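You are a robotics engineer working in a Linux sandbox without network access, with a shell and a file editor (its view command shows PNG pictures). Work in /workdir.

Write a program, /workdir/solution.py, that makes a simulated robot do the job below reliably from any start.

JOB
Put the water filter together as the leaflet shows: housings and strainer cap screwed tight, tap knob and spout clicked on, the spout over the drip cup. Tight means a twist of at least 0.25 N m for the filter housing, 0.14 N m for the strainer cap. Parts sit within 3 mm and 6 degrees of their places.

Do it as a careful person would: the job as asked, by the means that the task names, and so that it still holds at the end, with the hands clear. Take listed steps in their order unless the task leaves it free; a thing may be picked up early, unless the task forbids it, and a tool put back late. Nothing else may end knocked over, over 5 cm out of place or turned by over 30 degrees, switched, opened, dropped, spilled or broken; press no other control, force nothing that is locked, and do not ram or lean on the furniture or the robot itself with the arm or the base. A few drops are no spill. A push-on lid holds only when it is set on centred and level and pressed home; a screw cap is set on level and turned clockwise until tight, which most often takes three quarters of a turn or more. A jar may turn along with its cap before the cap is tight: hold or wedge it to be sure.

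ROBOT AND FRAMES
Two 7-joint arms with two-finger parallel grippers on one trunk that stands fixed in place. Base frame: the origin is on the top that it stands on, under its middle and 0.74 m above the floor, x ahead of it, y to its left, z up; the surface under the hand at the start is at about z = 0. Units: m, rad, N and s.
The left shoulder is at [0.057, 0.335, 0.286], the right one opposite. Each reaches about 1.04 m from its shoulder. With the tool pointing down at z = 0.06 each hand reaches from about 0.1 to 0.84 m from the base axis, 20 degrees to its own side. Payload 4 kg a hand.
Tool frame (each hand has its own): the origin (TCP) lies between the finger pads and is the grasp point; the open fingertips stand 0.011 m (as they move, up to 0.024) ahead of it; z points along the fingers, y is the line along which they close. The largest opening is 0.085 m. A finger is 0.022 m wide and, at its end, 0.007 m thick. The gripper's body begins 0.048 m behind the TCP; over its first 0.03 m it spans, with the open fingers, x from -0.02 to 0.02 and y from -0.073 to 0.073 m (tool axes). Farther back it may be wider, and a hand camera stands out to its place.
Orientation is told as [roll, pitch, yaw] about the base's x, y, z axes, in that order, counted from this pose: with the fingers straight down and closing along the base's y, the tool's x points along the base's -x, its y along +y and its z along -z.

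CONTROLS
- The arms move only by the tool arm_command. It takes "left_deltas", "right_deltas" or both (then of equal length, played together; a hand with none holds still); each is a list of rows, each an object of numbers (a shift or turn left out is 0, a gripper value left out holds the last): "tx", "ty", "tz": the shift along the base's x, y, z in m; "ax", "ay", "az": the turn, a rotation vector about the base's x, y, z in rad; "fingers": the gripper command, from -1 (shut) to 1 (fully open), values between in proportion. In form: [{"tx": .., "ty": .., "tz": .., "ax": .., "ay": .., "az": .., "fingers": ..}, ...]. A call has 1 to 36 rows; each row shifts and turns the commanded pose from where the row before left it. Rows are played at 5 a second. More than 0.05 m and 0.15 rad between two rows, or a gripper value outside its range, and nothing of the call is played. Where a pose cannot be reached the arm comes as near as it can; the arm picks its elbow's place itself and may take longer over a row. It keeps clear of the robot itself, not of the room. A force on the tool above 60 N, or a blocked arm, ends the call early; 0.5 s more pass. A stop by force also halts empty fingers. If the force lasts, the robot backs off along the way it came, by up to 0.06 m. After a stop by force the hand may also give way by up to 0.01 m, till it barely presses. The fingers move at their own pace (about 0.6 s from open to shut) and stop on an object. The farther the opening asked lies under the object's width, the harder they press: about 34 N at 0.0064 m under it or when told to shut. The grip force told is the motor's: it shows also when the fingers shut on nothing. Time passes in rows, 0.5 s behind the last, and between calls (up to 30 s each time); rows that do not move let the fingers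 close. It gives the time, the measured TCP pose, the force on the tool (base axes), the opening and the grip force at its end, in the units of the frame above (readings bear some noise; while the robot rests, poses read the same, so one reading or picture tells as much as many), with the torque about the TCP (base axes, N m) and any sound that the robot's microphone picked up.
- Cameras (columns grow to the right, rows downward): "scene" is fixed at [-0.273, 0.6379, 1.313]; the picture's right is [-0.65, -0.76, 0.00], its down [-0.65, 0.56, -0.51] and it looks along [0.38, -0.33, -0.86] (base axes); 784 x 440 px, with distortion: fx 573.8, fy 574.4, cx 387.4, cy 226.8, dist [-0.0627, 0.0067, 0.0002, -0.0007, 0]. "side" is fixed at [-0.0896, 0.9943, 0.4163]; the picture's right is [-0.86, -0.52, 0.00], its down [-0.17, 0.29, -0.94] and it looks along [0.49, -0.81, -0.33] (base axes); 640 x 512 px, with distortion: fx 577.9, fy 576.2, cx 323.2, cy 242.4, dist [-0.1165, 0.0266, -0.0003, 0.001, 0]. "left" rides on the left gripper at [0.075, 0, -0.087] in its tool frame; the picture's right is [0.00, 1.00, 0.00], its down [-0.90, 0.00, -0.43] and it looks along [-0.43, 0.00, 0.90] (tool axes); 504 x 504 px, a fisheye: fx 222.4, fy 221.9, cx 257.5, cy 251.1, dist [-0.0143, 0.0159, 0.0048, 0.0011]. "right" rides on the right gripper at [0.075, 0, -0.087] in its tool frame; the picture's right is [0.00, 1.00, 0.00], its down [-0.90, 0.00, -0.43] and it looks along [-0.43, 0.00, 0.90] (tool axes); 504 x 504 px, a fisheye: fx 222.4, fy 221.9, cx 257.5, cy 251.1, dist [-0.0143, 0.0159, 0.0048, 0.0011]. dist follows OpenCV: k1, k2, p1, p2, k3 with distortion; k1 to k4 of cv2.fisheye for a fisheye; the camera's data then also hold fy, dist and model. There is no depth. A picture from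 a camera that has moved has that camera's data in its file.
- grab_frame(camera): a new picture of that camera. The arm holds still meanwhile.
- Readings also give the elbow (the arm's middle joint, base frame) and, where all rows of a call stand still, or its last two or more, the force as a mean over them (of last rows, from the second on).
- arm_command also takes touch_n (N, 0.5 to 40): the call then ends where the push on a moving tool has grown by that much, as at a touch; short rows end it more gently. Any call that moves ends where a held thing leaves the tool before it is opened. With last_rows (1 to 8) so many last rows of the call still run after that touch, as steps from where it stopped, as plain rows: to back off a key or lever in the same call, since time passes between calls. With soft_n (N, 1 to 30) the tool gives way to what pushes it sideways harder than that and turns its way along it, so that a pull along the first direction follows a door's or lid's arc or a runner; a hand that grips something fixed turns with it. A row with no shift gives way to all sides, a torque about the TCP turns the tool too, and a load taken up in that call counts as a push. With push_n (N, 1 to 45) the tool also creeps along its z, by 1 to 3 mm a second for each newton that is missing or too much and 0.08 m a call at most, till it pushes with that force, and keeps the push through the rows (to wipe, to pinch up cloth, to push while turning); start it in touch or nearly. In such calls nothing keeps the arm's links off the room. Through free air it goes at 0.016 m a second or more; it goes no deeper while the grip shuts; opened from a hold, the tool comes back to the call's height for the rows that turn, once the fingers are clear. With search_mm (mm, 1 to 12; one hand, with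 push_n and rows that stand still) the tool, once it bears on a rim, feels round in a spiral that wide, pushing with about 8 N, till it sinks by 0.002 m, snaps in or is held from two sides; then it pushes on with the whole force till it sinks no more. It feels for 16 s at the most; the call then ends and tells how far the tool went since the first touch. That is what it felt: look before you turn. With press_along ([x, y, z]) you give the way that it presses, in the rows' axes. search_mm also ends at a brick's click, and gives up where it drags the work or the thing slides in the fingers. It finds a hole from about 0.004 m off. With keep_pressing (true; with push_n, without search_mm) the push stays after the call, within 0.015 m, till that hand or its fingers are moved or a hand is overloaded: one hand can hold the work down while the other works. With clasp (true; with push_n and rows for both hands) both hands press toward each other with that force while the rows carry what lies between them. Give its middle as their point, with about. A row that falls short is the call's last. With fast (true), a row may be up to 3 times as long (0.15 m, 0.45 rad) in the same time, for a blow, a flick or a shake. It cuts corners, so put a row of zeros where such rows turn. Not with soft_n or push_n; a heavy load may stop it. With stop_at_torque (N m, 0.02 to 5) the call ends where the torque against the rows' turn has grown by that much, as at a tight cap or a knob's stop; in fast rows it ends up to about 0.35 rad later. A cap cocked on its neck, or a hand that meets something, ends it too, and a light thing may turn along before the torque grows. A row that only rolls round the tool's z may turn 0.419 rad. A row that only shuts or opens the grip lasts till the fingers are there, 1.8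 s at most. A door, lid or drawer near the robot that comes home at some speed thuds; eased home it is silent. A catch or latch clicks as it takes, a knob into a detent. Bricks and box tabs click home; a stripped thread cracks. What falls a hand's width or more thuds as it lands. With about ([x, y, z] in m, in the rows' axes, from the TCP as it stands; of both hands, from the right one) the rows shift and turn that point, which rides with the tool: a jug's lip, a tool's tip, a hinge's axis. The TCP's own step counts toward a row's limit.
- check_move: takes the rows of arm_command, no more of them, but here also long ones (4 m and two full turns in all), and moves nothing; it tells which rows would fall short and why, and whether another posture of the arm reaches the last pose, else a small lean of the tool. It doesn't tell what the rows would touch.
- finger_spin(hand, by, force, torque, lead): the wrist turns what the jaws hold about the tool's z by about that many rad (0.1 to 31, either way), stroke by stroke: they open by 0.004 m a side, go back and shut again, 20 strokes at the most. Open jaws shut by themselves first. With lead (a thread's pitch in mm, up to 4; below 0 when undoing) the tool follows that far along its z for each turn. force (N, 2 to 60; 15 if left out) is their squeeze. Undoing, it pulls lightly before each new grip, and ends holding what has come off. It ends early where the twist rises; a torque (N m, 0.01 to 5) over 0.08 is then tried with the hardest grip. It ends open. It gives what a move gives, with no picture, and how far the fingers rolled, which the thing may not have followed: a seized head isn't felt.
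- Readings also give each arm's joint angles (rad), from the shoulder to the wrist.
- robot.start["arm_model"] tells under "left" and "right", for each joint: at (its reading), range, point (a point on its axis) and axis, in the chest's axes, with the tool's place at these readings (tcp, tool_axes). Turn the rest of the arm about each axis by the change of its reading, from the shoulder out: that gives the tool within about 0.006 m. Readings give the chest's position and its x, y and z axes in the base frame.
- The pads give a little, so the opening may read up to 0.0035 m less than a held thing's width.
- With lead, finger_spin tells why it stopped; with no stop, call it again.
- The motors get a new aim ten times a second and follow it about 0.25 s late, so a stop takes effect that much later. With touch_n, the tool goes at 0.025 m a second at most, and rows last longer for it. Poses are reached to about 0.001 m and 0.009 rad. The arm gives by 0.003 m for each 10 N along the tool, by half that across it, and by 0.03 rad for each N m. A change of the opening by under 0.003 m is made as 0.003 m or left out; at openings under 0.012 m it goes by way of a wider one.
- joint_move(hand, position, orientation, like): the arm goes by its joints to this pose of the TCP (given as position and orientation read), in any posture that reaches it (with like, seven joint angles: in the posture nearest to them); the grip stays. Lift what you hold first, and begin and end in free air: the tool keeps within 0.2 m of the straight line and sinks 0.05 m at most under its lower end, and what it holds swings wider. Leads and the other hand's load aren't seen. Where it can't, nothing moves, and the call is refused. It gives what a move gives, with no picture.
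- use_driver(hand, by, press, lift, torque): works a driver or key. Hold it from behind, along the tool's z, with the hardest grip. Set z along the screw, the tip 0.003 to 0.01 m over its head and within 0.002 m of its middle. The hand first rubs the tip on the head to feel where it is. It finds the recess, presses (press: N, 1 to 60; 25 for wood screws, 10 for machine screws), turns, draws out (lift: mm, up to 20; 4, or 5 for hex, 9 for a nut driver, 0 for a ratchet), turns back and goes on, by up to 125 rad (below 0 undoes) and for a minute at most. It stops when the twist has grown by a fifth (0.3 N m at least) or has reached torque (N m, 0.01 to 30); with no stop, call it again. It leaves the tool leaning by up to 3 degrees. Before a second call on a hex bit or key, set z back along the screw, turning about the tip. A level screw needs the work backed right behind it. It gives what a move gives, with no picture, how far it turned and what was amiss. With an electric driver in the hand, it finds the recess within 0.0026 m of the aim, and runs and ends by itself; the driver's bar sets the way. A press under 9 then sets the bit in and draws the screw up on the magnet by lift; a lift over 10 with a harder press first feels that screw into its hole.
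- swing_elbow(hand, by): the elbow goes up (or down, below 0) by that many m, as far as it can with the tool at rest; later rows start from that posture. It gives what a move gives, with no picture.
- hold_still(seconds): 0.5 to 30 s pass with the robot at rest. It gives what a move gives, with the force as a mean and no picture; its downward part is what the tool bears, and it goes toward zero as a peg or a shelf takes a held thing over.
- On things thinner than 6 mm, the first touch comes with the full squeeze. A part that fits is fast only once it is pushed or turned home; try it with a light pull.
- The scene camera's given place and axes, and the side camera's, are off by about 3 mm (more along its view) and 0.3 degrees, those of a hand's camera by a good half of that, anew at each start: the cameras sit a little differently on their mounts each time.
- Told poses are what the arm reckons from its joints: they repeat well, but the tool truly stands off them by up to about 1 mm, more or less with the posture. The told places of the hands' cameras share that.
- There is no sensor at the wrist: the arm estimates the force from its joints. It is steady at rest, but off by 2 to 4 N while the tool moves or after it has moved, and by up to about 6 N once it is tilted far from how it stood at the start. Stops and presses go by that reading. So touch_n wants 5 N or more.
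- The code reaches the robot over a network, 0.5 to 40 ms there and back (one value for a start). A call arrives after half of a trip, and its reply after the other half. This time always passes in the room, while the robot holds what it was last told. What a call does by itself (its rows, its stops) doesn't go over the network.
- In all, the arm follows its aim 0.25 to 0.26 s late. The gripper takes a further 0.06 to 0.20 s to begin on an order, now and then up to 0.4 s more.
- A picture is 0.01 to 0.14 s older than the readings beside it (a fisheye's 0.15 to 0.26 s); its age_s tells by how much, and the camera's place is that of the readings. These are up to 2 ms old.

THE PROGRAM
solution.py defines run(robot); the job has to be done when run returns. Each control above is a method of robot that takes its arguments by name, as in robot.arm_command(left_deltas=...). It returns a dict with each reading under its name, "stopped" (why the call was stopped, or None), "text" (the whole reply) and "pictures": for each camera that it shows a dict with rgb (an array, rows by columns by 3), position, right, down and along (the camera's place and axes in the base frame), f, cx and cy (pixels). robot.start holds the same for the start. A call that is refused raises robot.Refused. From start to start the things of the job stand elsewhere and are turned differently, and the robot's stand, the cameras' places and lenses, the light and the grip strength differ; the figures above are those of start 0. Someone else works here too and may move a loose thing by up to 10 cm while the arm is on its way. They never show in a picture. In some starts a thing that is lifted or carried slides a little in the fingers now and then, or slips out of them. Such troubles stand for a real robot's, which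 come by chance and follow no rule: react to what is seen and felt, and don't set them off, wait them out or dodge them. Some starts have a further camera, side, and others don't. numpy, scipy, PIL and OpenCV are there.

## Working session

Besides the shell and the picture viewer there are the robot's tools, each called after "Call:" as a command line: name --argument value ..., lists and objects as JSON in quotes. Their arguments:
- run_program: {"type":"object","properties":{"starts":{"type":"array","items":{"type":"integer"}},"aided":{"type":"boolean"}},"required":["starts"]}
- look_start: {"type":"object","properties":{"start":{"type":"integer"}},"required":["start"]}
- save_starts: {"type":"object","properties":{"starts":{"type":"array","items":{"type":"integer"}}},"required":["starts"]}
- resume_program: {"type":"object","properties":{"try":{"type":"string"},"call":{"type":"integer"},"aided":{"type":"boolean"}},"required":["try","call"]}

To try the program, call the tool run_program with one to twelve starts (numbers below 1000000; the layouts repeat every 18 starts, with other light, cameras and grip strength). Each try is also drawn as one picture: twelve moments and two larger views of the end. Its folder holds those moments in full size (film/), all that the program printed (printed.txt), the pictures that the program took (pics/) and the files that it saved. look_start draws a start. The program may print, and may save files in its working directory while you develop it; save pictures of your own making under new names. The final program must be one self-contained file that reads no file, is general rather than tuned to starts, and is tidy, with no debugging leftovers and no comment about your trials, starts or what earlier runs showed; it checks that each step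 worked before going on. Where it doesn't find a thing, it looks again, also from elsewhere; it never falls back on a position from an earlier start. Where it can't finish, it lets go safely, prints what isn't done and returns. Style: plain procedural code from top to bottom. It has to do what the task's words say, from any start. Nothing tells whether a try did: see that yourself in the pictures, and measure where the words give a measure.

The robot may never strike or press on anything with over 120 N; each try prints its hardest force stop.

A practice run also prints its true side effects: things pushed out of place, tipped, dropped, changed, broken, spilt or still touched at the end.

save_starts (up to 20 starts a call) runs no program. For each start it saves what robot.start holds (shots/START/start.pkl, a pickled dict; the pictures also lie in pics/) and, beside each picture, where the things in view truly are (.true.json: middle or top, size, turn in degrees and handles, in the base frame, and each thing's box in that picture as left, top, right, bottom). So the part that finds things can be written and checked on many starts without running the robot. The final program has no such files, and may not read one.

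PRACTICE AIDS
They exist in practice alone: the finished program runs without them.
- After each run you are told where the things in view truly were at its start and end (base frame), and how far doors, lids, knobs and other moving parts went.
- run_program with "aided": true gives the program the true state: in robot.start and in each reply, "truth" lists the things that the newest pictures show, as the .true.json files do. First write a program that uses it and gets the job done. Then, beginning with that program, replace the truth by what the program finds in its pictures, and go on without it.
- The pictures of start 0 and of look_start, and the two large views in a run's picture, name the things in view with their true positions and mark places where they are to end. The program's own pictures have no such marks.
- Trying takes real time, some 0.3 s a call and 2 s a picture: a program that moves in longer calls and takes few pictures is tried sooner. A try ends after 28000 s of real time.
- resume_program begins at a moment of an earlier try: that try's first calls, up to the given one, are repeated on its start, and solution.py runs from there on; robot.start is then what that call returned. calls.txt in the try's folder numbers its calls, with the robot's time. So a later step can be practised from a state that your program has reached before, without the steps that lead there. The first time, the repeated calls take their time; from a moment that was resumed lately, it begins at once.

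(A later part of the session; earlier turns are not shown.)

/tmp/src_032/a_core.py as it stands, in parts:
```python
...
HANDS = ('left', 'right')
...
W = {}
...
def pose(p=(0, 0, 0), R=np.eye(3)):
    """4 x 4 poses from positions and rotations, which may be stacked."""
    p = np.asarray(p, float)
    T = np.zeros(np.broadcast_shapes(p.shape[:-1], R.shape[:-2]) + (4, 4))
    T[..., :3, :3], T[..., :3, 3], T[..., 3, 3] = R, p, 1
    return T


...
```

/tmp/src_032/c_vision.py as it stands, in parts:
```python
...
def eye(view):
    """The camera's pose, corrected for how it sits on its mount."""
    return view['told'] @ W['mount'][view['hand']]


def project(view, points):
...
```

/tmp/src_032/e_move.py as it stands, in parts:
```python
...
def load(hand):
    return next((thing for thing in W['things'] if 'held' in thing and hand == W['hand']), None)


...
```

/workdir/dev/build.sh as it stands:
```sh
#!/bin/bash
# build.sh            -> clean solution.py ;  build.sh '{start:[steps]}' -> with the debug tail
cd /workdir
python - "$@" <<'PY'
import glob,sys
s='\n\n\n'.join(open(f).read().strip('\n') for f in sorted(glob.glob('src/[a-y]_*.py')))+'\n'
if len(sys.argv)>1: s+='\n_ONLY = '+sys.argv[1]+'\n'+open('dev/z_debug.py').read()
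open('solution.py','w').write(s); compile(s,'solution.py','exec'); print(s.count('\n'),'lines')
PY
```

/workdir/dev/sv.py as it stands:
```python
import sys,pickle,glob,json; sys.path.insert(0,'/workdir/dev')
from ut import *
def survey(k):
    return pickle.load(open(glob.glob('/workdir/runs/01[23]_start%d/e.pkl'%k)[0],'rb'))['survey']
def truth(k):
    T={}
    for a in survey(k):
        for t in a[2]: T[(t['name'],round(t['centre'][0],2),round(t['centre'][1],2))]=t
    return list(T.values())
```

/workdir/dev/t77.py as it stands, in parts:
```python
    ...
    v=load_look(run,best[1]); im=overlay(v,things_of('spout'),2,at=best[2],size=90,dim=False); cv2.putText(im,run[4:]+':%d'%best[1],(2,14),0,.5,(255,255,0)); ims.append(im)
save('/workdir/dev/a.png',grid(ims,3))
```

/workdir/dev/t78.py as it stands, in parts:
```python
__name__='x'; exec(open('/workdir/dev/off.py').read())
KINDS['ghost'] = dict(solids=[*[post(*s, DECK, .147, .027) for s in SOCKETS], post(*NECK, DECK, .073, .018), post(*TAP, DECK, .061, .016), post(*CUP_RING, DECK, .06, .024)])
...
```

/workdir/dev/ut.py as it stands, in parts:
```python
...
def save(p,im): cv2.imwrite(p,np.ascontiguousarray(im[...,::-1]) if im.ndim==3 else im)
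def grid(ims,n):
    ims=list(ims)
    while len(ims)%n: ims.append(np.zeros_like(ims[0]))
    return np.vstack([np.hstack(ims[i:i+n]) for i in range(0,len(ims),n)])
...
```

```bash
cd /workdir; for k in 57 53 58 59; do echo "== $k"; grep -E "FORCED|<plan_move|<plan_nudge|<pick|<put |<follow_parts|<find_parts \(spou|<follow_load|<nudge|<set_down|<click" runs/034_start$k/log.txt | sed 's/  */ /g' | cut -c1-140 | awk 'NR>4' | head -24; done
```

```text
== 57
 141.9 FORCED DROP swing spout
 144.5 <put False 
 236.3 <find_parts (spou) spou@[ 377. -465. 15.] err [1. 1.4 0.8] tilt 85.7/94 m0.47 [cpu 4.1]
 236.3 <plan_move (5.806,right,<[ 415.8 -480.4 34.8] 39deg>,0.022,<[ 391.4 -275.4 37.9] 0deg>) [cpu 3.8]
 258.4 <follow_parts None spou@[ 377. -464. 14.] err [0.8 2.2 0.2] tilt 85.8/94 m0.42 
 264.0 <follow_parts None spou@[ 377. -464. 14.] err [0.8 2.1 0.3] tilt 85.2/94 m0.44 
 271.8 <pick True 
 279.8 <follow_load True spou@[ 353. -277. 218.] err [-0.8 3.5 -1.8] tilt 0.2/1 m0.41 
 280.8 <follow_load True spou@[ 353. -277. 218.] err [-0.7 3.5 -1.7] tilt 0.8/1 m0.16 
 311.8 <set_down True 
 316.0 <put True 
 316.0 <plan_move (2.779,right,<[ 388.1 -274.7 150. ] 33deg>,0.01,None) [cpu 1.3]
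 328.1 <follow_parts None spou@[ 356. -291. 103.] err [ 6.4 -10.8 -0.5] tilt 4.6/4 m0.47 
 336.4 <pick True 
 338.5 <follow_load True spou@[ 355. -275. 218.] err [ 4.4 -5.7 -0.2] tilt 0.3/2 m0.18 
 345.4 <follow_load True spou@[ 352. -274. 215.] err [ 1.3 -5.5 -2.8] tilt 0.2/2 m0.17 
 355.5 <set_down True 
 357.2 <click_home True 
 362.0 <put True 
== 53
 146.5 FORCED DROP swing spout
 149.2 <put False 
 237.0 <find_parts (spou) spou@[377. -53. 11.] err [-1.8 1.1 -0. ] tilt 84.9/95 m0.47 [cpu 3.8]
 237.0 <plan_move (5.76,right,<[ 369.4 -103.9 26.8] 49deg>,0.01,<[189.9 -72.2 37.1] 0deg>) [cpu 3.7]
 263.5 <follow_parts None spou@[377. -53. 11.] err [-2.1 1.4 0.2] tilt 84.6/95 m0.47 
 269.5 <follow_parts None spou@[378. -54. 11.] err [-0.9 -0.1 0.3] tilt 84.2/95 m0.34 
 270.9 <pick False 
 270.9 <plan_move (4.674,left,<[359.2 -90.4 31.5] 6deg>,0.01,<[356.5 365.2 20.2] 86deg>) [cpu 4.3]
 316.1 <follow_parts None spou@[377. -53. 11.] err [-1.8 1.1 0.3] tilt 84.2/95 m0.26 
 321.5 <follow_parts None spou@[377. -53. 12.] err [-1.7 1.1 0.5] tilt 84.0/95 m0.33 
 329.6 <pick True 
 331.6 <put False 
 425.1 <find_parts (spou) spou@[457. 157. 15.] err [0. 2.7 3.6] tilt 86.0/89 m0.46 [cpu 4.0]
 425.1 <plan_move (4.968,left,<[405.8 168.1 39.9] 4deg>,0.022,<[356.5 365.2 20.2] 86deg>) [cpu 4.8]
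 450.6 <follow_parts None spou@[457. 155. 14.] err [0.3 1.4 3.4] tilt 86.0/89 m0.31 
 455.6 <follow_parts None spou@[457. 156. 14.] err [-0.1 1.8 3.1] tilt 86.1/89 m0.31 
 463.6 <pick True 
 466.6 <follow_load True spou@[431. 343. 163.] err [-0.9 0.4 4.6] tilt 87.3/89 m0.20 
 477.8 <follow_load True spou@[430. 344. 163.] err [-1.6 1.1 5.1] tilt 89.5/89 m0.15 
 490.0 <set_down True 
 494.4 <put True [cpu 1.0]
 494.4 <plan_move (2.903,left,<[392.1 329.6 31.3] 39deg>,0.022,<[190.4 -72.1 37.2] 0deg>) [cpu 4.0]
 519.5 <follow_parts spou spou@[431. 343. 15.] err [-1.4 2.4 5.1] tilt 85.7/94 m0.31 
 606.9 <find_parts (spou) spou@[ 218. -444. 10.] err [-213.6 -785.2 0.3] tilt 85.0/94 m0.30 [cpu 3.0]
== 58
 143.8 FORCED DROP look spout
 147.6 <put False 
 235.8 <find_parts (spou) spou@[221. 235. 70.] err [-38.9 559.9 25.4] tilt 2.0/127 m0.28 [cpu 2.6]
 235.8 <plan_move (0.9317,right,<[192.9 236.9 119.7] 2deg>,0.01,None) [cpu 1.3]
 265.9 <follow_parts spou spou@[221. 235. 70.] err [-38.9 559.9 25.4] tilt 2.0/127 m0.28 
 447.9 <find_parts (spou) spou@[ 333. -608. 70.] err [ 73.3 -282.5 25.5] tilt 2.0/127 m0.29 [cpu 2.8]
 447.9 <pick False [cpu 40.2]
 447.9 <plan_move (0.5074,right,<[ 361.5 -604.6 119.8] 2deg>,0.01,None) [cpu 1.2]
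 478.2 <follow_parts spou spou@[ 333. -608. 70.] err [ 73.3 -282.5 25.5] tilt 2.0/127 m0.29 
 650.7 <find_parts (spou) spou@[320. -75. 46.] err [ 59.9 250.4 0.8] tilt 85.5/127 m0.31 [cpu 4.6]
 650.7 <pick False [cpu 43.5]
 650.7 <plan_move (4.801,right,<[285.3 -91.4 64. ] 57deg>,0.022,<[ 333.6 -300.8 37. ] 0deg>) [cpu 3.7]
 680.9 <follow_parts spou spou@[320. -75. 46.] err [ 59.9 250.4 0.8] tilt 85.5/127 m0.31 
== 59
 143.2 FORCED DROP swing spout
 146.0 <put False 
 238.8 <find_parts (spou) spou@[ 340. -367. 12.] err [ 2.8 1.1 -0.3] tilt 81.3/85 m0.48 [cpu 3.9]
 238.8 <plan_move (5.661,right,<[ 350.8 -419.7 39.4] 41deg>,0.01,<[ 385. -270.4 38. ] 0deg>) [cpu 3.7]
 263.6 <follow_parts None spou@[ 340. -369. 12.] err [ 3.1 -0.5 0. ] tilt 81.6/85 m0.43 
 269.0 <follow_parts None spou@[ 341. -367. 12.] err [ 3.8 1.3 -0.2] tilt 81.5/85 m0.43 
 277.2 <pick True 
 286.7 <follow_load True spou@[ 419. -252. 218.] err [-0.3 -0.8 -3.2] tilt 0.2/4 m0.16 
 295.0 <follow_load True spou@[ 419. -251. 218.] err [-0.4 -0.5 -3.4] tilt 0.1/4 m0.17 
 323.5 <set_down True 
 327.6 <put True [cpu 1.5]
 327.6 <plan_move (1.443,right,<[ 398.2 -263. 152.8] 5deg>,0.01,None) [cpu 1.4]
 341.0 <follow_parts spou spou@[ 421. -250. 102.] err [-47.2 -67.1 86.2] tilt 4.6/96 m0.43 
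 437.3 <find_parts (spou) spou@[ 468. -186. 17.] err [-0.2 -2.8 1.3] tilt 83.4/96 m0.49 [cpu 9.6]
 437.3 <pick False [cpu 16.0]
 437.3 <plan_move None [cpu 4.2]
 437.3 <plan_nudge None [cpu 3.5]
 437.3 <nudge False [cpu 3.5]
 525.1 <plan_move None [cpu 4.1]
 525.1 <plan_nudge None [cpu 3.4]
 525.1 <nudge False [cpu 3.4]
 603.4 <plan_move None [cpu 4.3]
 603.4 <plan_nudge None [cpu 3.5]
 603.4 <nudge False [cpu 3.5]
```

```bash
cd /workdir && dev/build.sh && cp solution.py dev/clean_035.py && rm -rf /tmp/src_035 && cp -r src /tmp/src_035 && python -m pyflakes solution.py 2>&1 | head; awk '{ if (length($0)>130) n++ } END { print n" lines >130" }' solution.py; grep -n "truth\|open(\|pickle" solution.py | head; df -h /workdir | tail -1
```

```text
1890 lines
python3.13: No module named pyflakes
10 lines >130
/dev/vda        252G   13G   70G  15% /
```

Call:
run_program --starts '[77,78,79,80,81,82,83,84,85,86,87,88]'

```text
start 77: the program ran to its end; ended at 1336 s after 722 calls; force stops 0; side effects: none; picture: runs/035_start77/film.png
truly, at the start (base frame, m): water filter base middle [0.342, -0.14, 0.029], turned -90.0 degrees; sealing ring middle [0.25, 0.26, 0.015], turned -90.0 degrees; sediment cartridge middle [0.354, 0.216, 0.052], turned 34.0 degrees; sealing ring middle [0.25, 0.172, 0.015], turned -90.0 degrees; carbon cartridge middle [0.187, -0.337, 0.048], turned -14.0 degrees; sealing ring middle [0.258, -0.449, 0.015], turned -91.0 degrees; mineral cartridge middle [0.087, 0.029, 0.048], turned 20.0 degrees; mesh strainer middle [0.552, 0.222, 0.016], turned 22.0 degrees; drip cup middle [0.166, -0.228, 0.012], turned -89.0 degrees; filter housing middle [0.156, -0.06, 0.027], turned 177.0 degrees; filter housing middle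 [0.406, 0.225, 0.031], turned -143.0 degrees; filter housing middle [0.438, -0.48, 0.031], turned -177.0 degrees; strainer cap middle [0.451, 0.131, 0.019], turned 32.0 degrees; spout middle [0.409, -0.567, 0.071], turned -91.0 degrees; tap knob middle [0.361, -0.505, 0.015], turned -114.0 degrees; water filter leaflet middle [0.595, -0.13, 0.133], turned -91.0 degrees
truly, at the end (base frame, m): water filter base middle [0.342, -0.14, 0.029], turned -90.0 degrees; sealing ring middle [0.376, -0.1, 0.039], turned 157.0 degrees; sediment cartridge middle [0.376, -0.021, 0.084], turned 14.0 degrees; sealing ring middle [0.377, -0.021, 0.038], turned -71.0 degrees; carbon cartridge middle [0.376, -0.101, 0.084], turned -55.0 degrees; sealing ring middle [0.376, -0.181, 0.039], turned -87.0 degrees; mineral cartridge middle [0.376, -0.18, 0.084], turned 30.0 degrees; mesh strainer middle [0.292, -0.02, 0.052], turned 73.0 degrees; drip cup middle [0.303, -0.269, 0.048], turned -80.0 degrees; filter housing middle [0.376, -0.18, 0.094], turned -56.0 degrees; filter housing middle [0.376, -0.1, 0.094], turned 87.0 degrees; filter housing middle [0.377, -0.02, 0.094], turned 111.0 degrees; strainer cap middle [0.293, -0.02, 0.058], turned -83.0 degrees; spout middle [0.346, -0.269, 0.104], turned -92.0 degrees; tap knob middle [0.292, -0.18, 0.05], turned -35.0 degrees
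The water filter is put together.

start 78: the program ran to its end; ended at 1497 s after 799 calls; force stops 0; side effects: none; picture: runs/035_start78/film.png
truly, at the start (base frame, m): water filter base middle [0.294, -0.163, 0.029], turned 178.0 degrees; sealing ring middle [0.25, 0.26, 0.015], turned -90.0 degrees; sediment cartridge middle [0.319, 0.213, 0.052], turned 40.0 degrees; sealing ring middle [0.25, 0.172, 0.015], turned -90.0 degrees; carbon cartridge middle [0.267, -0.495, 0.052], turned 45.0 degrees; sealing ring middle [0.25, -0.415, 0.015], turned -90.0 degrees; mineral cartridge middle [0.43, 0.12, 0.052], turned 162.0 degrees; mesh strainer middle [0.392, -0.021, 0.016], turned -121.0 degrees; drip cup middle [0.555, -0.521, 0.012], turned 163.0 degrees; filter housing middle [0.408, 0.373, 0.027], turned 172.0 degrees; filter housing middle [0.302, 0.0, 0.027], turned 125.0 degrees; filter housing middle [0.383, -0.671, 0.027], turned 39.0 degrees; strainer cap middle [0.3, 0.375, 0.015], turned 3.0 degrees; spout middle [0.403, -0.53, 0.071], turned -90.0 degrees; tap knob middle [0.336, -0.418, 0.015], turned 12.0 degrees; water filter leaflet middle [0.592, -0.14, 0.133], turned -90.0 degrees
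truly, at the end (base frame, m): water filter base middle [0.295, -0.164, 0.029], turned 178.0 degrees; sealing ring middle [0.253, -0.195, 0.038], turned 83.0 degrees; sediment cartridge middle [0.414, -0.203, 0.084], turned 13.0 degrees; sealing ring middle [0.412, -0.202, 0.038], turned -94.0 degrees; carbon cartridge middle [0.334, -0.199, 0.084], turned 113.0 degrees; sealing ring middle [0.334, -0.199, 0.038], turned 176.0 degrees; mineral cartridge middle [0.254, -0.197, 0.084], turned 119.0 degrees; mesh strainer middle [0.417, -0.118, 0.052], turned -115.0 degrees; drip cup middle [0.167, -0.122, 0.048], turned -108.0 degrees; filter housing middle [0.254, -0.196, 0.094], turned 47.0 degrees; filter housing middle [0.413, -0.202, 0.094], turned 129.0 degrees; filter housing middle [0.334, -0.199, 0.094], turned 98.0 degrees; strainer cap middle [0.417, -0.119, 0.058], turned -109.0 degrees; spout middle [0.164, -0.163, 0.104], turned 179.0 degrees; tap knob middle [0.257, -0.112, 0.05], turned 79.0 degrees
The water filter is put together.

start 79: the program ran to its end; ended at 1373 s after 742 calls; force stops 0; side effects: none; picture: runs/035_start79/film.png
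truly, at the start (base frame, m): water filter base middle [0.289, -0.021, 0.029], turned 90.0 degrees; sealing ring middle [0.25, 0.36, 0.015], turned -90.0 degrees; sediment cartridge middle [0.331, 0.316, 0.052], turned -77.0 degrees; sealing ring middle [0.25, 0.272, 0.015], turned -90.0 degrees; carbon cartridge middle [0.222, -0.431, 0.052], turned 64.0 degrees; sealing ring middle [0.246, -0.308, 0.015], turned -89.0 degrees; mineral cartridge middle [0.443, 0.084, 0.048], turned 4.0 degrees; mesh strainer middle [0.472, 0.455, 0.016], turned -25.0 degrees; drip cup middle [0.319, -0.502, 0.012], turned 93.0 degrees; filter housing middle [0.076, 0.152, 0.027], turned 64.0 degrees; filter housing middle [0.405, 0.264, 0.031], turned 2.0 degrees; filter housing middle [0.333, -0.303, 0.031], turned -102.0 degrees; strainer cap middle [0.376, 0.479, 0.015], turned 58.0 degrees; spout middle [0.401, -0.419, 0.071], turned -89.0 degrees; tap knob middle [0.289, -0.422, 0.015], turned 147.0 degrees; water filter leaflet middle [0.604, -0.071, 0.133], turned -89.0 degrees
truly, at the end (base frame, m): water filter base middle [0.289, -0.021, 0.029], turned 90.0 degrees; sealing ring middle [0.256, -0.062, 0.038], turned 153.0 degrees; sediment cartridge middle [0.255, -0.142, 0.084], turned -147.0 degrees; sealing ring middle [0.255, -0.14, 0.039], turned -8.0 degrees; carbon cartridge middle [0.255, -0.061, 0.084], turned 144.0 degrees; sealing ring middle [0.254, 0.02, 0.039], turned -118.0 degrees; mineral cartridge middle [0.256, 0.019, 0.084], turned 14.0 degrees; mesh strainer middle [0.34, -0.141, 0.052], turned -83.0 degrees; drip cup middle [0.326, 0.108, 0.048], turned -137.0 degrees; filter housing middle [0.255, 0.019, 0.094], turned 120.0 degrees; filter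 housing middle [0.255, -0.061, 0.094], turned 160.0 degrees; filter housing middle [0.255, -0.141, 0.094], turned -17.0 degrees; strainer cap middle [0.339, -0.141, 0.058], turned -10.0 degrees; spout middle [0.284, 0.109, 0.104], turned 91.0 degrees; tap knob middle [0.339, 0.019, 0.05], turned 96.0 degrees
The water filter is put together.

start 80: the program ran to its end; ended at 1429 s after 774 calls; force stops 0; side effects: none; picture: runs/035_start80/film.png
truly, at the start (base frame, m): water filter base middle [0.352, -0.013, 0.029], turned -91.0 degrees; sealing ring middle [0.25, 0.36, 0.015], turned -90.0 degrees; sediment cartridge middle [0.348, 0.297, 0.052], turned -104.0 degrees; sealing ring middle [0.25, 0.272, 0.015], turned -90.0 degrees; carbon cartridge middle [0.548, -0.328, 0.048], turned -166.0 degrees; sealing ring middle [0.25, -0.315, 0.015], turned -90.0 degrees; mineral cartridge middle [0.603, 0.309, 0.048], turned 40.0 degrees; mesh strainer middle [0.297, 0.201, 0.02], turned 171.0 degrees; drip cup middle [0.149, -0.263, 0.012], turned 48.0 degrees; filter housing middle [0.424, 0.292, 0.031], turned -178.0 degrees; filter housing middle [0.397, 0.433, 0.027], turned 0.0 degrees; filter housing middle [0.409, -0.394, 0.031], turned -88.0 degrees; strainer cap middle [0.2, -0.11, 0.015], turned 86.0 degrees; spout middle [0.403, -0.43, 0.071], turned -90.0 degrees; tap knob middle [0.342, -0.332, 0.015], turned -74.0 degrees; cartridge tray middle [0.342, 0.29, 0.006], turned -90.0 degrees
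truly, at the end (base frame, m): water filter base middle [0.352, -0.013, 0.029], turned -91.0 degrees; sealing ring middle [0.385, -0.054, 0.038], turned 174.0 degrees; sediment cartridge middle [0.388, 0.107, 0.084], turned 25.0 degrees; sealing ring middle [0.388, 0.106, 0.038], turned -48.0 degrees; carbon cartridge middle [0.387, 0.026, 0.084], turned -117.0 degrees; sealing ring middle [0.388, 0.027, 0.038], turned -110.0 degrees; mineral cartridge middle [0.386, -0.053, 0.084], turned -11.0 degrees; mesh strainer middle [0.304, 0.108, 0.052], turned 140.0 degrees; drip cup middle [0.312, -0.141, 0.048], turned -8.0 degrees; filter housing middle [0.388, 0.107, 0.094], turned -156.0 degrees; filter housing middle [0.387, 0.027, 0.094], turned -172.0 degrees; filter housing middle [0.386, -0.053, 0.094], turned -151.0 degrees; strainer cap middle [0.304, 0.108, 0.058], turned -164.0 degrees; spout middle [0.354, -0.143, 0.104], turned -91.0 degrees; tap knob middle [0.302, -0.052, 0.05], turned -35.0 degrees
The water filter is put together.

start 81: the program ran to its end; ended at 1576 s after 830 calls; force stops 0; side effects: none; picture: runs/035_start81/film.png
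truly, at the start (base frame, m): water filter base middle [0.337, -0.166, 0.029], turned 91.0 degrees; sealing ring middle [0.25, 0.26, 0.015], turned -90.0 degrees; sediment cartridge middle [0.327, 0.168, 0.052], turned 170.0 degrees; sealing ring middle [0.25, 0.172, 0.015], turned -90.0 degrees; carbon cartridge middle [0.176, -0.253, 0.048], turned -171.0 degrees; sealing ring middle [0.25, -0.415, 0.015], turned -90.0 degrees; mineral cartridge middle [0.502, 0.229, 0.048], turned 78.0 degrees; mesh strainer middle [0.342, 0.039, 0.016], turned 174.0 degrees; drip cup middle [0.236, -0.495, 0.016], turned 31.0 degrees; filter housing middle [0.373, 0.372, 0.027], turned -167.0 degrees; filter housing middle [0.146, 0.026, 0.027], turned 112.0 degrees; filter housing middle [0.521, -0.643, 0.027], turned -56.0 degrees; strainer cap middle [0.173, -0.159, 0.015], turned -117.0 degrees; spout middle [0.403, -0.53, 0.071], turned -90.0 degrees; tap knob middle [0.342, -0.47, 0.015], turned -90.0 degrees; water filter leaflet middle [0.605, -0.147, 0.133], turned -90.0 degrees
truly, at the end (base frame, m): water filter base middle [0.336, -0.167, 0.029], turned 91.0 degrees; sealing ring middle [0.303, -0.208, 0.039], turned 107.0 degrees; sediment cartridge middle [0.303, -0.287, 0.084], turned 118.0 degrees; carbon cartridge middle [0.303, -0.207, 0.084], turned 141.0 degrees; sealing ring middle [0.303, -0.128, 0.039], turned -152.0 degrees; mineral cartridge middle [0.302, -0.127, 0.084], turned 29.0 degrees; mesh strainer middle [0.389, -0.286, 0.052], turned 125.0 degrees; drip cup middle [0.373, -0.036, 0.048], turned 180.0 degrees; filter housing middle [0.304, -0.287, 0.094], turned -66.0 degrees; filter housing middle [0.303, -0.207, 0.094], turned -43.0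 degrees; filter housing middle [0.302, -0.127, 0.094], turned -135.0 degrees; strainer cap middle [0.388, -0.286, 0.058], turned -137.0 degrees; spout middle [0.33, -0.037, 0.104], turned 92.0 degrees; tap knob middle [0.386, -0.126, 0.05], turned -119.0 degrees
The water filter is put together.

start 82: the program ran to its end; ended at 1332 s after 727 calls; force stops 0; side effects: none; picture: runs/035_start82/film.png
truly, at the start (base frame, m): water filter base middle [0.29, -0.172, 0.029], turned 174.0 degrees; sealing ring middle [0.25, 0.26, 0.015], turned -90.0 degrees; sediment cartridge middle [0.342, 0.185, 0.052], turned -90.0 degrees; sealing ring middle [0.25, 0.172, 0.015], turned -90.0 degrees; carbon cartridge middle [0.276, -0.372, 0.048], turned 97.0 degrees; sealing ring middle [0.199, -0.46, 0.015], turned -80.0 degrees; mineral cartridge middle [0.256, -0.002, 0.048], turned 8.0 degrees; mesh strainer middle [0.29, 0.339, 0.016], turned 178.0 degrees; drip cup middle [0.348, -0.323, 0.012], turned 170.0 degrees; filter housing middle [0.452, 0.157, 0.031], turned -87.0 degrees; filter housing middle [0.356, 0.001, 0.027], turned 61.0 degrees; filter housing middle [0.406, -0.465, 0.031], turned 16.0 degrees; strainer cap middle [0.56, 0.302, 0.015], turned 148.0 degrees; spout middle [0.368, -0.548, 0.071], turned -80.0 degrees; tap knob middle [0.321, -0.471, 0.015], turned -123.0 degrees; cartridge tray middle [0.342, 0.19, 0.006], turned -90.0 degrees
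truly, at the end (base frame, m): water filter base middle [0.29, -0.172, 0.029], turned 174.0 degrees; sealing ring middle [0.325, -0.209, 0.038], turned 107.0 degrees; sediment cartridge middle [0.405, -0.219, 0.084], turned -137.0 degrees; sealing ring middle [0.406, -0.22, 0.039], turned -95.0 degrees; carbon cartridge middle [0.326, -0.21, 0.084], turned 131.0 degrees; sealing ring middle [0.246, -0.201, 0.039], turned 9.0 degrees; mineral cartridge middle [0.247, -0.2, 0.084], turned 3.0 degrees; mesh strainer middle [0.414, -0.136, 0.052], turned 62.0 degrees; drip cup middle [0.164, -0.12, 0.048], turned -98.0 degrees; filter housing middle [0.246, -0.201, 0.094], turned -112.0 degrees; filter housing middle [0.326, -0.21, 0.094], turned 154.0 degrees; filter housing middle [0.405, -0.219, 0.094], turned 56.0 degrees; strainer cap middle [0.415, -0.135, 0.058], turned 93.0 degrees; spout middle [0.16, -0.162, 0.104], turned 174.0 degrees; tap knob middle [0.255, -0.117, 0.05], turned -128.0 degrees
The water filter is put together.

start 83: the program ran to its end; ended at 1487 s after 779 calls; force stops 0; side effects: none; picture: runs/035_start83/film.png
truly, at the start (base frame, m): water filter base middle [0.335, -0.141, 0.029], turned -88.0 degrees; sealing ring middle [0.25, 0.26, 0.015], turned -90.0 degrees; sediment cartridge middle [0.334, 0.237, 0.052], turned 71.0 degrees; sealing ring middle [0.25, 0.172, 0.015], turned -90.0 degrees; carbon cartridge middle [0.538, -0.541, 0.048], turned -123.0 degrees; sealing ring middle [0.25, -0.415, 0.015], turned -90.0 degrees; mineral cartridge middle [0.412, 0.129, 0.052], turned -48.0 degrees; mesh strainer middle [0.442, 0.194, 0.02], turned -121.0 degrees; filter housing middle [0.59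, 0.192, 0.027], turned 37.0 degrees; filter housing middle [0.423, 0.253, 0.031], turned -98.0 degrees; filter housing middle [0.159, -0.223, 0.027], turned -39.0 degrees; strainer cap middle [0.306, 0.386, 0.015], turned -47.0 degrees; spout middle [0.403, -0.53, 0.071], turned -90.0 degrees; tap knob middle [0.365, -0.473, 0.015], turned -81.0 degrees; water filter leaflet middle [0.601, -0.159, 0.133], turned -89.0 degrees; cartridge tray middle [0.342, 0.19, 0.006], turned -90.0 degrees
truly, at the end (base frame, m): water filter base middle [0.336, -0.141, 0.029], turned -88.0 degrees; sealing ring middle [0.368, -0.099, 0.039], turned 162.0 degrees; sediment cartridge middle [0.366, -0.02, 0.084], turned 43.0 degrees; sealing ring middle [0.365, -0.019, 0.038], turned -69.0 degrees; carbon cartridge middle [0.369, -0.101, 0.084], turned -73.0 degrees; sealing ring middle [0.372, -0.179, 0.039], turned -149.0 degrees; mineral cartridge middle [0.371, -0.18, 0.084], turned -77.0 degrees; mesh strainer middle [0.281, -0.022, 0.052], turned -128.0 degrees; drip cup middle [0.303, -0.272, 0.048], turned 178.0 degrees; filter housing middle [0.371, -0.18, 0.094], turned 163.0 degrees; filter housing middle [0.368, -0.1, 0.094], turned -177.0 degrees; filter housing middle [0.366, -0.02, 0.094], turned 145.0 degrees; strainer cap middle [0.282, -0.022, 0.058], turned -119.0 degrees; spout middle [0.344, -0.271, 0.104], turned -87.0 degrees; tap knob middle [0.287, -0.182, 0.05], turned -10.0 degrees
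The water filter is put together.

start 84: the program ran to its end; ended at 1331 s after 730 calls; force stops 0; side effects: none; picture: runs/035_start84/film.png
truly, at the start (base frame, m): water filter base middle [0.342, -0.14, 0.029], turned -90.0 degrees; sealing ring middle [0.25, 0.26, 0.015], turned -90.0 degrees; sediment cartridge middle [0.321, 0.172, 0.052], turned -88.0 degrees; sealing ring middle [0.25, 0.172, 0.015], turned -90.0 degrees; carbon cartridge middle [0.457, -0.299, 0.048], turned -178.0 degrees; sealing ring middle [0.214, -0.469, 0.015], turned -80.0 degrees; mineral cartridge middle [0.426, 0.112, 0.052], turned -31.0 degrees; mesh strainer middle [0.087, 0.104, 0.016], turned 129.0 degrees; drip cup middle [0.404, -0.435, 0.016], turned 22.0 degrees; filter housing middle [0.562, 0.169, 0.027], turned 74.0 degrees; filter housing middle [0.166, -0.057, 0.027], turned 143.0 degrees; filter housing middle [0.173, -0.298, 0.027], turned 81.0 degrees; strainer cap middle [0.115, 0.045, 0.015], turned -132.0 degrees; spout middle [0.385, -0.555, 0.071], turned -80.0 degrees; tap knob middle [0.353, -0.514, 0.015], turned 115.0 degrees; water filter leaflet middle [0.592, -0.14, 0.133], turned -90.0 degrees
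truly, at the end (base frame, m): water filter base middle [0.341, -0.14, 0.029], turned -90.0 degrees; sealing ring middle [0.375, -0.021, 0.038], turned -71.0 degrees; sediment cartridge middle [0.375, -0.019, 0.084], turned -108.0 degrees; sealing ring middle [0.375, -0.1, 0.038], turned 100.0 degrees; carbon cartridge middle [0.375, -0.101, 0.084], turned -135.0 degrees; sealing ring middle [0.375, -0.181, 0.038], turned -84.0 degrees; mineral cartridge middle [0.376, -0.18, 0.084], turned -61.0 degrees; mesh strainer middle [0.291, -0.02, 0.052], turned 75.0 degrees; drip cup middle [0.304, -0.27, 0.048], turned 52.0 degrees; filter housing middle [0.375, -0.1, 0.094], turned -148.0 degrees; filter housing middle [0.376, -0.18, 0.094], turned -110.0 degrees; filter housing middle [0.375, -0.02, 0.094], turned 81.0 degrees; strainer cap middle [0.291, -0.02, 0.058], turned -76.0 degrees; spout middle [0.346, -0.271, 0.104], turned -88.0 degrees; tap knob middle [0.292, -0.18, 0.05], turned 175.0 degrees
The water filter is put together.

start 85: the program ran to its end; ended at 1367 s after 723 calls; force stops 0; side effects: none; picture: runs/035_start85/film.png
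truly, at the start (base frame, m): water filter base middle [0.342, -0.174, 0.029], turned -91.0 degrees; sealing ring middle [0.22, 0.201, 0.015], turned -92.0 degrees; sediment cartridge middle [0.294, 0.094, 0.052], turned 7.0 degrees; sealing ring middle [0.218, 0.113, 0.015], turned -92.0 degrees; carbon cartridge middle [0.226, -0.584, 0.052], turned -151.0 degrees; sealing ring middle [0.25, -0.465, 0.015], turned -90.0 degrees; mineral cartridge middle [0.411, 0.145, 0.052], turned -172.0 degrees; mesh strainer middle [0.249, 0.035, 0.02], turned 19.0 degrees; drip cup middle [0.598, -0.448, 0.012], turned 55.0 degrees; filter housing middle [0.451, 0.291, 0.027], turned -11.0 degrees; filter housing middle [0.139, -0.115, 0.027], turned -4.0 degrees; filter housing middle [0.388, -0.687, 0.027], turned 164.0 degrees; strainer cap middle [0.516, 0.143, 0.015], turned 35.0 degrees; spout middle [0.403, -0.58, 0.071], turned -90.0 degrees; tap knob middle [0.285, -0.521, 0.015], turned 1.0 degrees; water filter leaflet middle [0.606, -0.186, 0.133], turned -90.0 degrees
truly, at the end (base frame, m): water filter base middle [0.343, -0.174, 0.029], turned -91.0 degrees; sealing ring middle [0.379, -0.056, 0.038], turned -68.0 degrees; sediment cartridge middle [0.378, -0.055, 0.084], turned 5.0 degrees; sealing ring middle [0.376, -0.134, 0.038], turned -30.0 degrees; carbon cartridge middle [0.376, -0.135, 0.084], turned -62.0 degrees; sealing ring middle [0.376, -0.214, 0.038], turned -119.0 degrees; mineral cartridge middle [0.375, -0.215, 0.084], turned 157.0 degrees; mesh strainer middle [0.294, -0.055, 0.052], turned 38.0 degrees; drip cup middle [0.303, -0.304, 0.048], turned 85.0 degrees; filter housing middle [0.376, -0.215, 0.094], turned 169.0 degrees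; filter housing middle [0.377, -0.135, 0.094], turned -80.0 degrees; filter housing middle [0.379, -0.055, 0.094], turned 161.0 degrees; strainer cap middle [0.295, -0.054, 0.058], turned 95.0 degrees; spout middle [0.345, -0.304, 0.104], turned -91.0 degrees; tap knob middle [0.292, -0.214, 0.05], turned -152.0 degrees
The water filter is put together.

start 86: the program ran to its end; ended at 1371 s after 702 calls; force stops 0; side effects: none; picture: runs/035_start86/film.png
truly, at the start (base frame, m): water filter base middle [0.268, -0.213, 0.029], turned 74.0 degrees; sealing ring middle [0.193, 0.196, 0.015], turned -98.0 degrees; sediment cartridge middle [0.274, 0.109, 0.052], turned -98.0 degrees; sealing ring middle [0.181, 0.109, 0.015], turned -98.0 degrees; carbon cartridge middle [0.079, -0.439, 0.048], turned -49.0 degrees; sealing ring middle [0.23, -0.497, 0.015], turned -93.0 degrees; mineral cartridge middle [0.325, 0.342, 0.048], turned 110.0 degrees; mesh strainer middle [0.236, 0.023, 0.02], turned -131.0 degrees; drip cup middle [0.269, -0.62, 0.016], turned -118.0 degrees; filter housing middle [0.534, 0.135, 0.027], turned 60.0 degrees; filter housing middle [0.366, 0.116, 0.031], turned -129.0 degrees; filter housing middle [0.382, -0.558, 0.031], turned -168.0 degrees; strainer cap middle [0.372, 0.012, 0.019], turned -143.0 degrees; spout middle [0.375, -0.621, 0.071], turned -93.0 degrees; tap knob middle [0.329, -0.539, 0.015], turned -27.0 degrees; water filter leaflet middle [0.548, -0.21, 0.133], turned -88.0 degrees
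truly, at the end (base frame, m): water filter base middle [0.266, -0.213, 0.029], turned 74.0 degrees; sealing ring middle [0.246, -0.164, 0.038], turned 44.0 degrees; sediment cartridge middle [0.2, -0.319, 0.084], turned 16.0 degrees; sealing ring middle [0.2, -0.319, 0.038], turned 48.0 degrees; carbon cartridge middle [0.223, -0.241, 0.084], turned 55.0 degrees; sealing ring middle [0.224, -0.242, 0.039], turned 24.0 degrees; mineral cartridge middle [0.244, -0.164, 0.084], turned 74.0 degrees; mesh strainer middle [0.282, -0.342, 0.052], turned 163.0 degrees; drip cup middle [0.339, -0.1, 0.048], turned -44.0 degrees; filter housing middle [0.223, -0.242, 0.094], turned 49.0 degrees; filter housing middle [0.2, -0.319, 0.094], turned 35.0 degrees; filter housing middle [0.245, -0.165, 0.094], turned 158.0 degrees; strainer cap middle [0.281, -0.342, 0.058], turned 93.0 degrees; spout middle [0.298, -0.087, 0.104], turned 74.0 degrees; tap knob middle [0.325, -0.189, 0.05], turned -43.0 degrees
The water filter is put together.

start 87: the program ran to its end; ended at 1261 s after 690 calls; force stops 0; side effects: none; picture: runs/035_start87/film.png
truly, at the start (base frame, m): water filter base middle [0.302, -0.152, 0.029], turned -56.0 degrees; sealing ring middle [0.25, 0.26, 0.015], turned -90.0 degrees; sediment cartridge middle [0.342, 0.184, 0.052], turned -90.0 degrees; sealing ring middle [0.25, 0.172, 0.015], turned -90.0 degrees; carbon cartridge middle [0.541, -0.389, 0.048], turned -47.0 degrees; sealing ring middle [0.25, -0.415, 0.015], turned -90.0 degrees; mineral cartridge middle [0.525, 0.216, 0.048], turned 50.0 degrees; mesh strainer middle [0.526, 0.124, 0.016], turned -124.0 degrees; drip cup middle [0.132, -0.453,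 0.012], turned -137.0 degrees; filter housing middle [0.341, 0.226, 0.03], turned -82.0 degrees; filter housing middle [0.451, 0.125, 0.057], turned 16.0 degrees; filter housing middle [0.432, -0.41, 0.057], turned -90.0 degrees; strainer cap middle [0.063, 0.071, 0.015], turned 144.0 degrees; spout middle [0.403, -0.53, 0.071], turned -90.0 degrees; tap knob middle [0.313, -0.477, 0.015], turned 167.0 degrees; water filter leaflet middle [0.6, -0.126, 0.133], turned -90.0 degrees
truly, at the end (base frame, m): water filter base middle [0.302, -0.152, 0.029], turned -56.0 degrees; sealing ring middle [0.308, -0.099, 0.038], turned 153.0 degrees; sediment cartridge middle [0.264, -0.032, 0.084], turned -117.0 degrees; sealing ring middle [0.265, -0.033, 0.038], turned -53.0 degrees; carbon cartridge middle [0.309, -0.099, 0.084], turned 77.0 degrees; sealing ring middle [0.353, -0.165, 0.039], turned -131.0 degrees; mineral cartridge middle [0.353, -0.166, 0.084], turned 3.0 degrees; mesh strainer middle [0.194, -0.079, 0.052], turned -150.0 degrees; drip cup middle [0.344, -0.281, 0.048], turned -72.0 degrees; filter housing middle [0.353, -0.166, 0.094], turned 107.0 degrees; filter housing middle [0.264, -0.033, 0.094], turned -21.0 degrees; filter housing middle [0.308, -0.099, 0.094], turned -44.0 degrees; strainer cap middle [0.194, -0.079, 0.058], turned -158.0 degrees; spout middle [0.378, -0.257, 0.104], turned -56.0 degrees; tap knob middle [0.283, -0.213, 0.05], turned -139.0 degrees
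The water filter is put together.

start 88: the program ran to its end; ended at 1326 s after 742 calls; force stops 0; side effects: none; picture: runs/035_start88/film.png
truly, at the start (base frame, m): water filter base middle [0.296, -0.166, 0.029], turned -84.0 degrees; sealing ring middle [0.2, 0.21, 0.015], turned -90.0 degrees; sediment cartridge middle [0.292, 0.135, 0.052], turned -90.0 degrees; sealing ring middle [0.2, 0.122, 0.015], turned -90.0 degrees; carbon cartridge middle [0.186, -0.671, 0.048], turned 164.0 degrees; sealing ring middle [0.194, -0.43, 0.015], turned -96.0 degrees; mineral cartridge middle [0.069, 0.212, 0.048], turned 90.0 degrees; mesh strainer middle [0.172, -0.103, 0.016], turned -5.0 degrees; drip cup middle [0.356, -0.67, 0.012], turned -171.0 degrees; filter housing middle [0.42, 0.312, 0.027], turned 159.0 degrees; filter housing middle [0.379, 0.191, 0.031], turned -86.0 degrees; filter housing middle [0.501, -0.497, 0.027], turned 67.0 degrees; strainer cap middle [0.555, 0.184, 0.015], turned 100.0 degrees; spout middle [0.334, -0.56, 0.071], turned -96.0 degrees; tap knob middle [0.262, -0.49, 0.015], turned 177.0 degrees; water filter leaflet middle [0.551, -0.134, 0.133], turned -89.0 degrees
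truly, at the end (base frame, m): water filter base middle [0.298, -0.167, 0.029], turned -84.0 degrees; sealing ring middle [0.335, -0.204, 0.038], turned -84.0 degrees; sediment cartridge middle [0.318, -0.044, 0.084], turned -105.0 degrees; sealing ring middle [0.318, -0.045, 0.038], turned -22.0 degrees; carbon cartridge middle [0.327, -0.124, 0.084], turned -90.0 degrees; sealing ring middle [0.328, -0.123, 0.038], turned -115.0 degrees; mineral cartridge middle [0.337, -0.203, 0.084], turned 157.0 degrees; mesh strainer middle [0.235, -0.053, 0.052], turned -67.0 degrees; drip cup middle [0.273, -0.301, 0.048], turned -105.0 degrees; filter housing middle [0.327, -0.124, 0.094], turned -93.0 degrees; filter housing middle [0.319, -0.044, 0.094], turned 148.0 degrees; filter housing middle [0.336, -0.203, 0.094], turned -116.0 degrees; strainer cap middle [0.236, -0.053, 0.058], turned -10.0 degrees; spout middle [0.316, -0.296, 0.104], turned -84.0 degrees; tap knob middle [0.252, -0.212, 0.05], turned -127.0 degrees
The water filter is put together.
```

```bash
cd /workdir; ls runs/035_start81 runs/035_start81/pics | head -20; ls runs/035_start81/pics | wc -l; grep -n -i "torque" runs/035_start81/calls.txt | tail -4 | cut -c1-330; sed -n 1,3p runs/035_start81/calls.txt | cut -c1-300
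```

```text
runs/035_start81:
calls.txt
film
film.png
pics
printed.txt
solution.py

runs/035_start81/pics:
000_left.json
000_left.png
000_right.json
000_right.png
000_scene.json
000_scene.png
000_side.json
000_side.png
009_left.json
009_left.png
012_left.json
252
1 1.8 s arm_command
2 3.7 s arm_command
3 11.3 s joint_move
```

View /workdir/runs/035_start81/film.png

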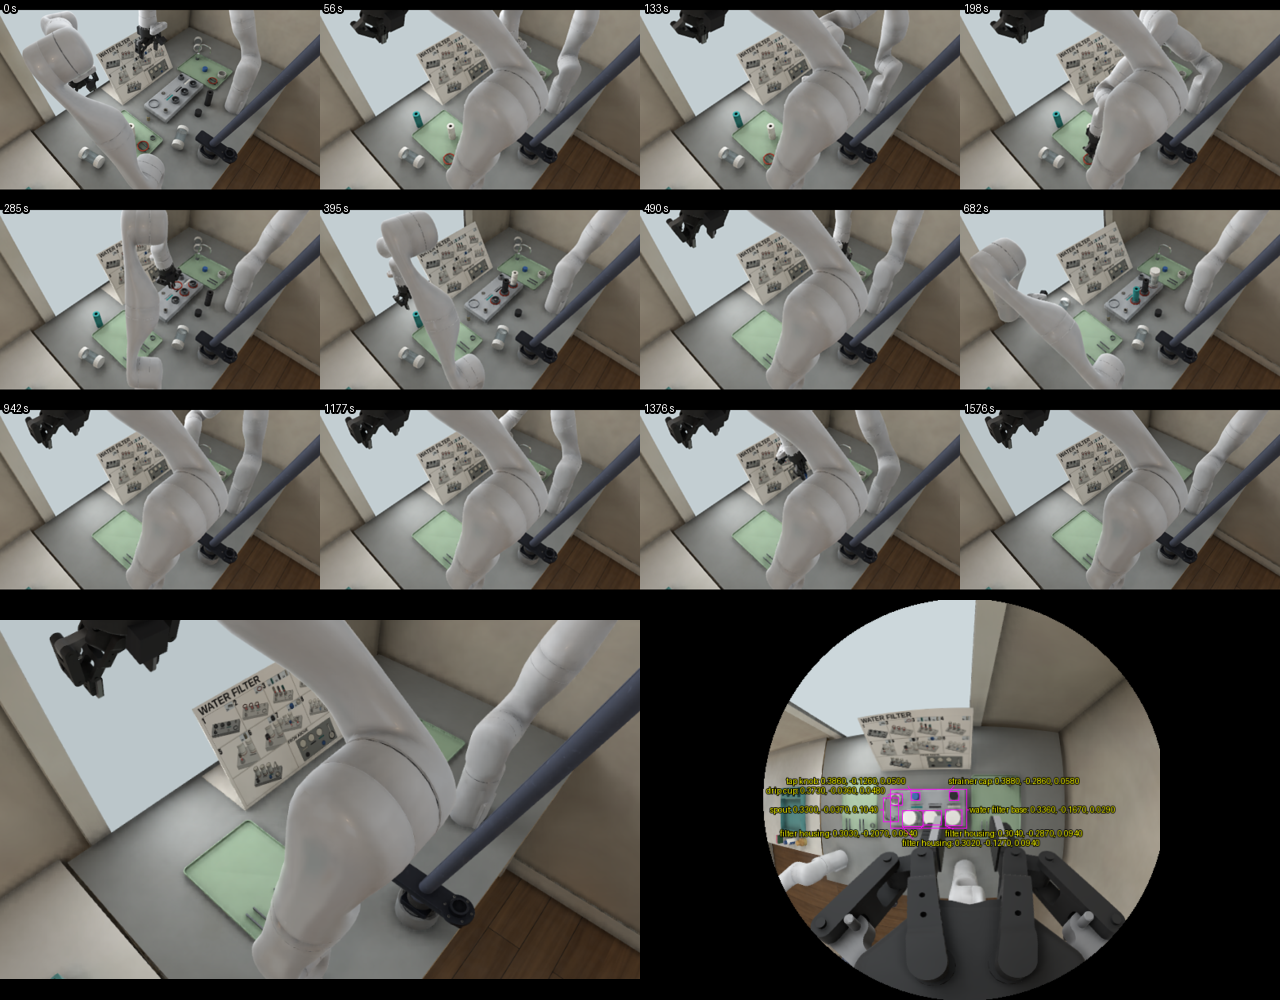

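```bash
cd /workdir && cat > dev/t79.py <<'E'
# crops of the base in chosen pictures of an unaided run: RUN x y n n n ...
__name__='x'; exec(open('/workdir/dev/off.py').read())
import json
from PIL import Image
run=sys.argv[1]; c=np.array([float(sys.argv[2]),float(sys.argv[3]),.05]); fs=sorted(glob.glob('/workdir/runs/%s/pics/*.png'%run))
W['mount']={h:np.eye(4) for h in HANDS}; ims=[]
for n in sys.argv[4:]:
    f=fs[int(n)]; p=json.load(open(f[:-3]+'json')); im=np.array(Image.open(f).convert('RGB'))
    v=dict(hand='left',told=pose(p['position'],np.c_[p['right'],p['down'],p['along']]),lens=np.r_[p['dist'][::-1],1],focus=np.array([p['f'],p['fy']]),middle=np.array([p['cx'],p['cy']]))
    o=np.round(project(v,c))-100; im=cv2.resize(cv2.warpAffine(im,np.array([[1,0,-o[0]],[0,1,-o[1]]],float),(200,200)),None,fx=2,fy=2,interpolation=cv2.INTER_CUBIC)
    cv2.putText(im,f.split('/')[-1],(2,14),0,.5,(255,255,0)); ims.append(im)
save('/workdir/dev/a.png',grid(ims,3))
E
python dev/t79.py 035_start81 0.303 -0.24 36 42 46 -3 -2 -1
```

```text
(no output)
```

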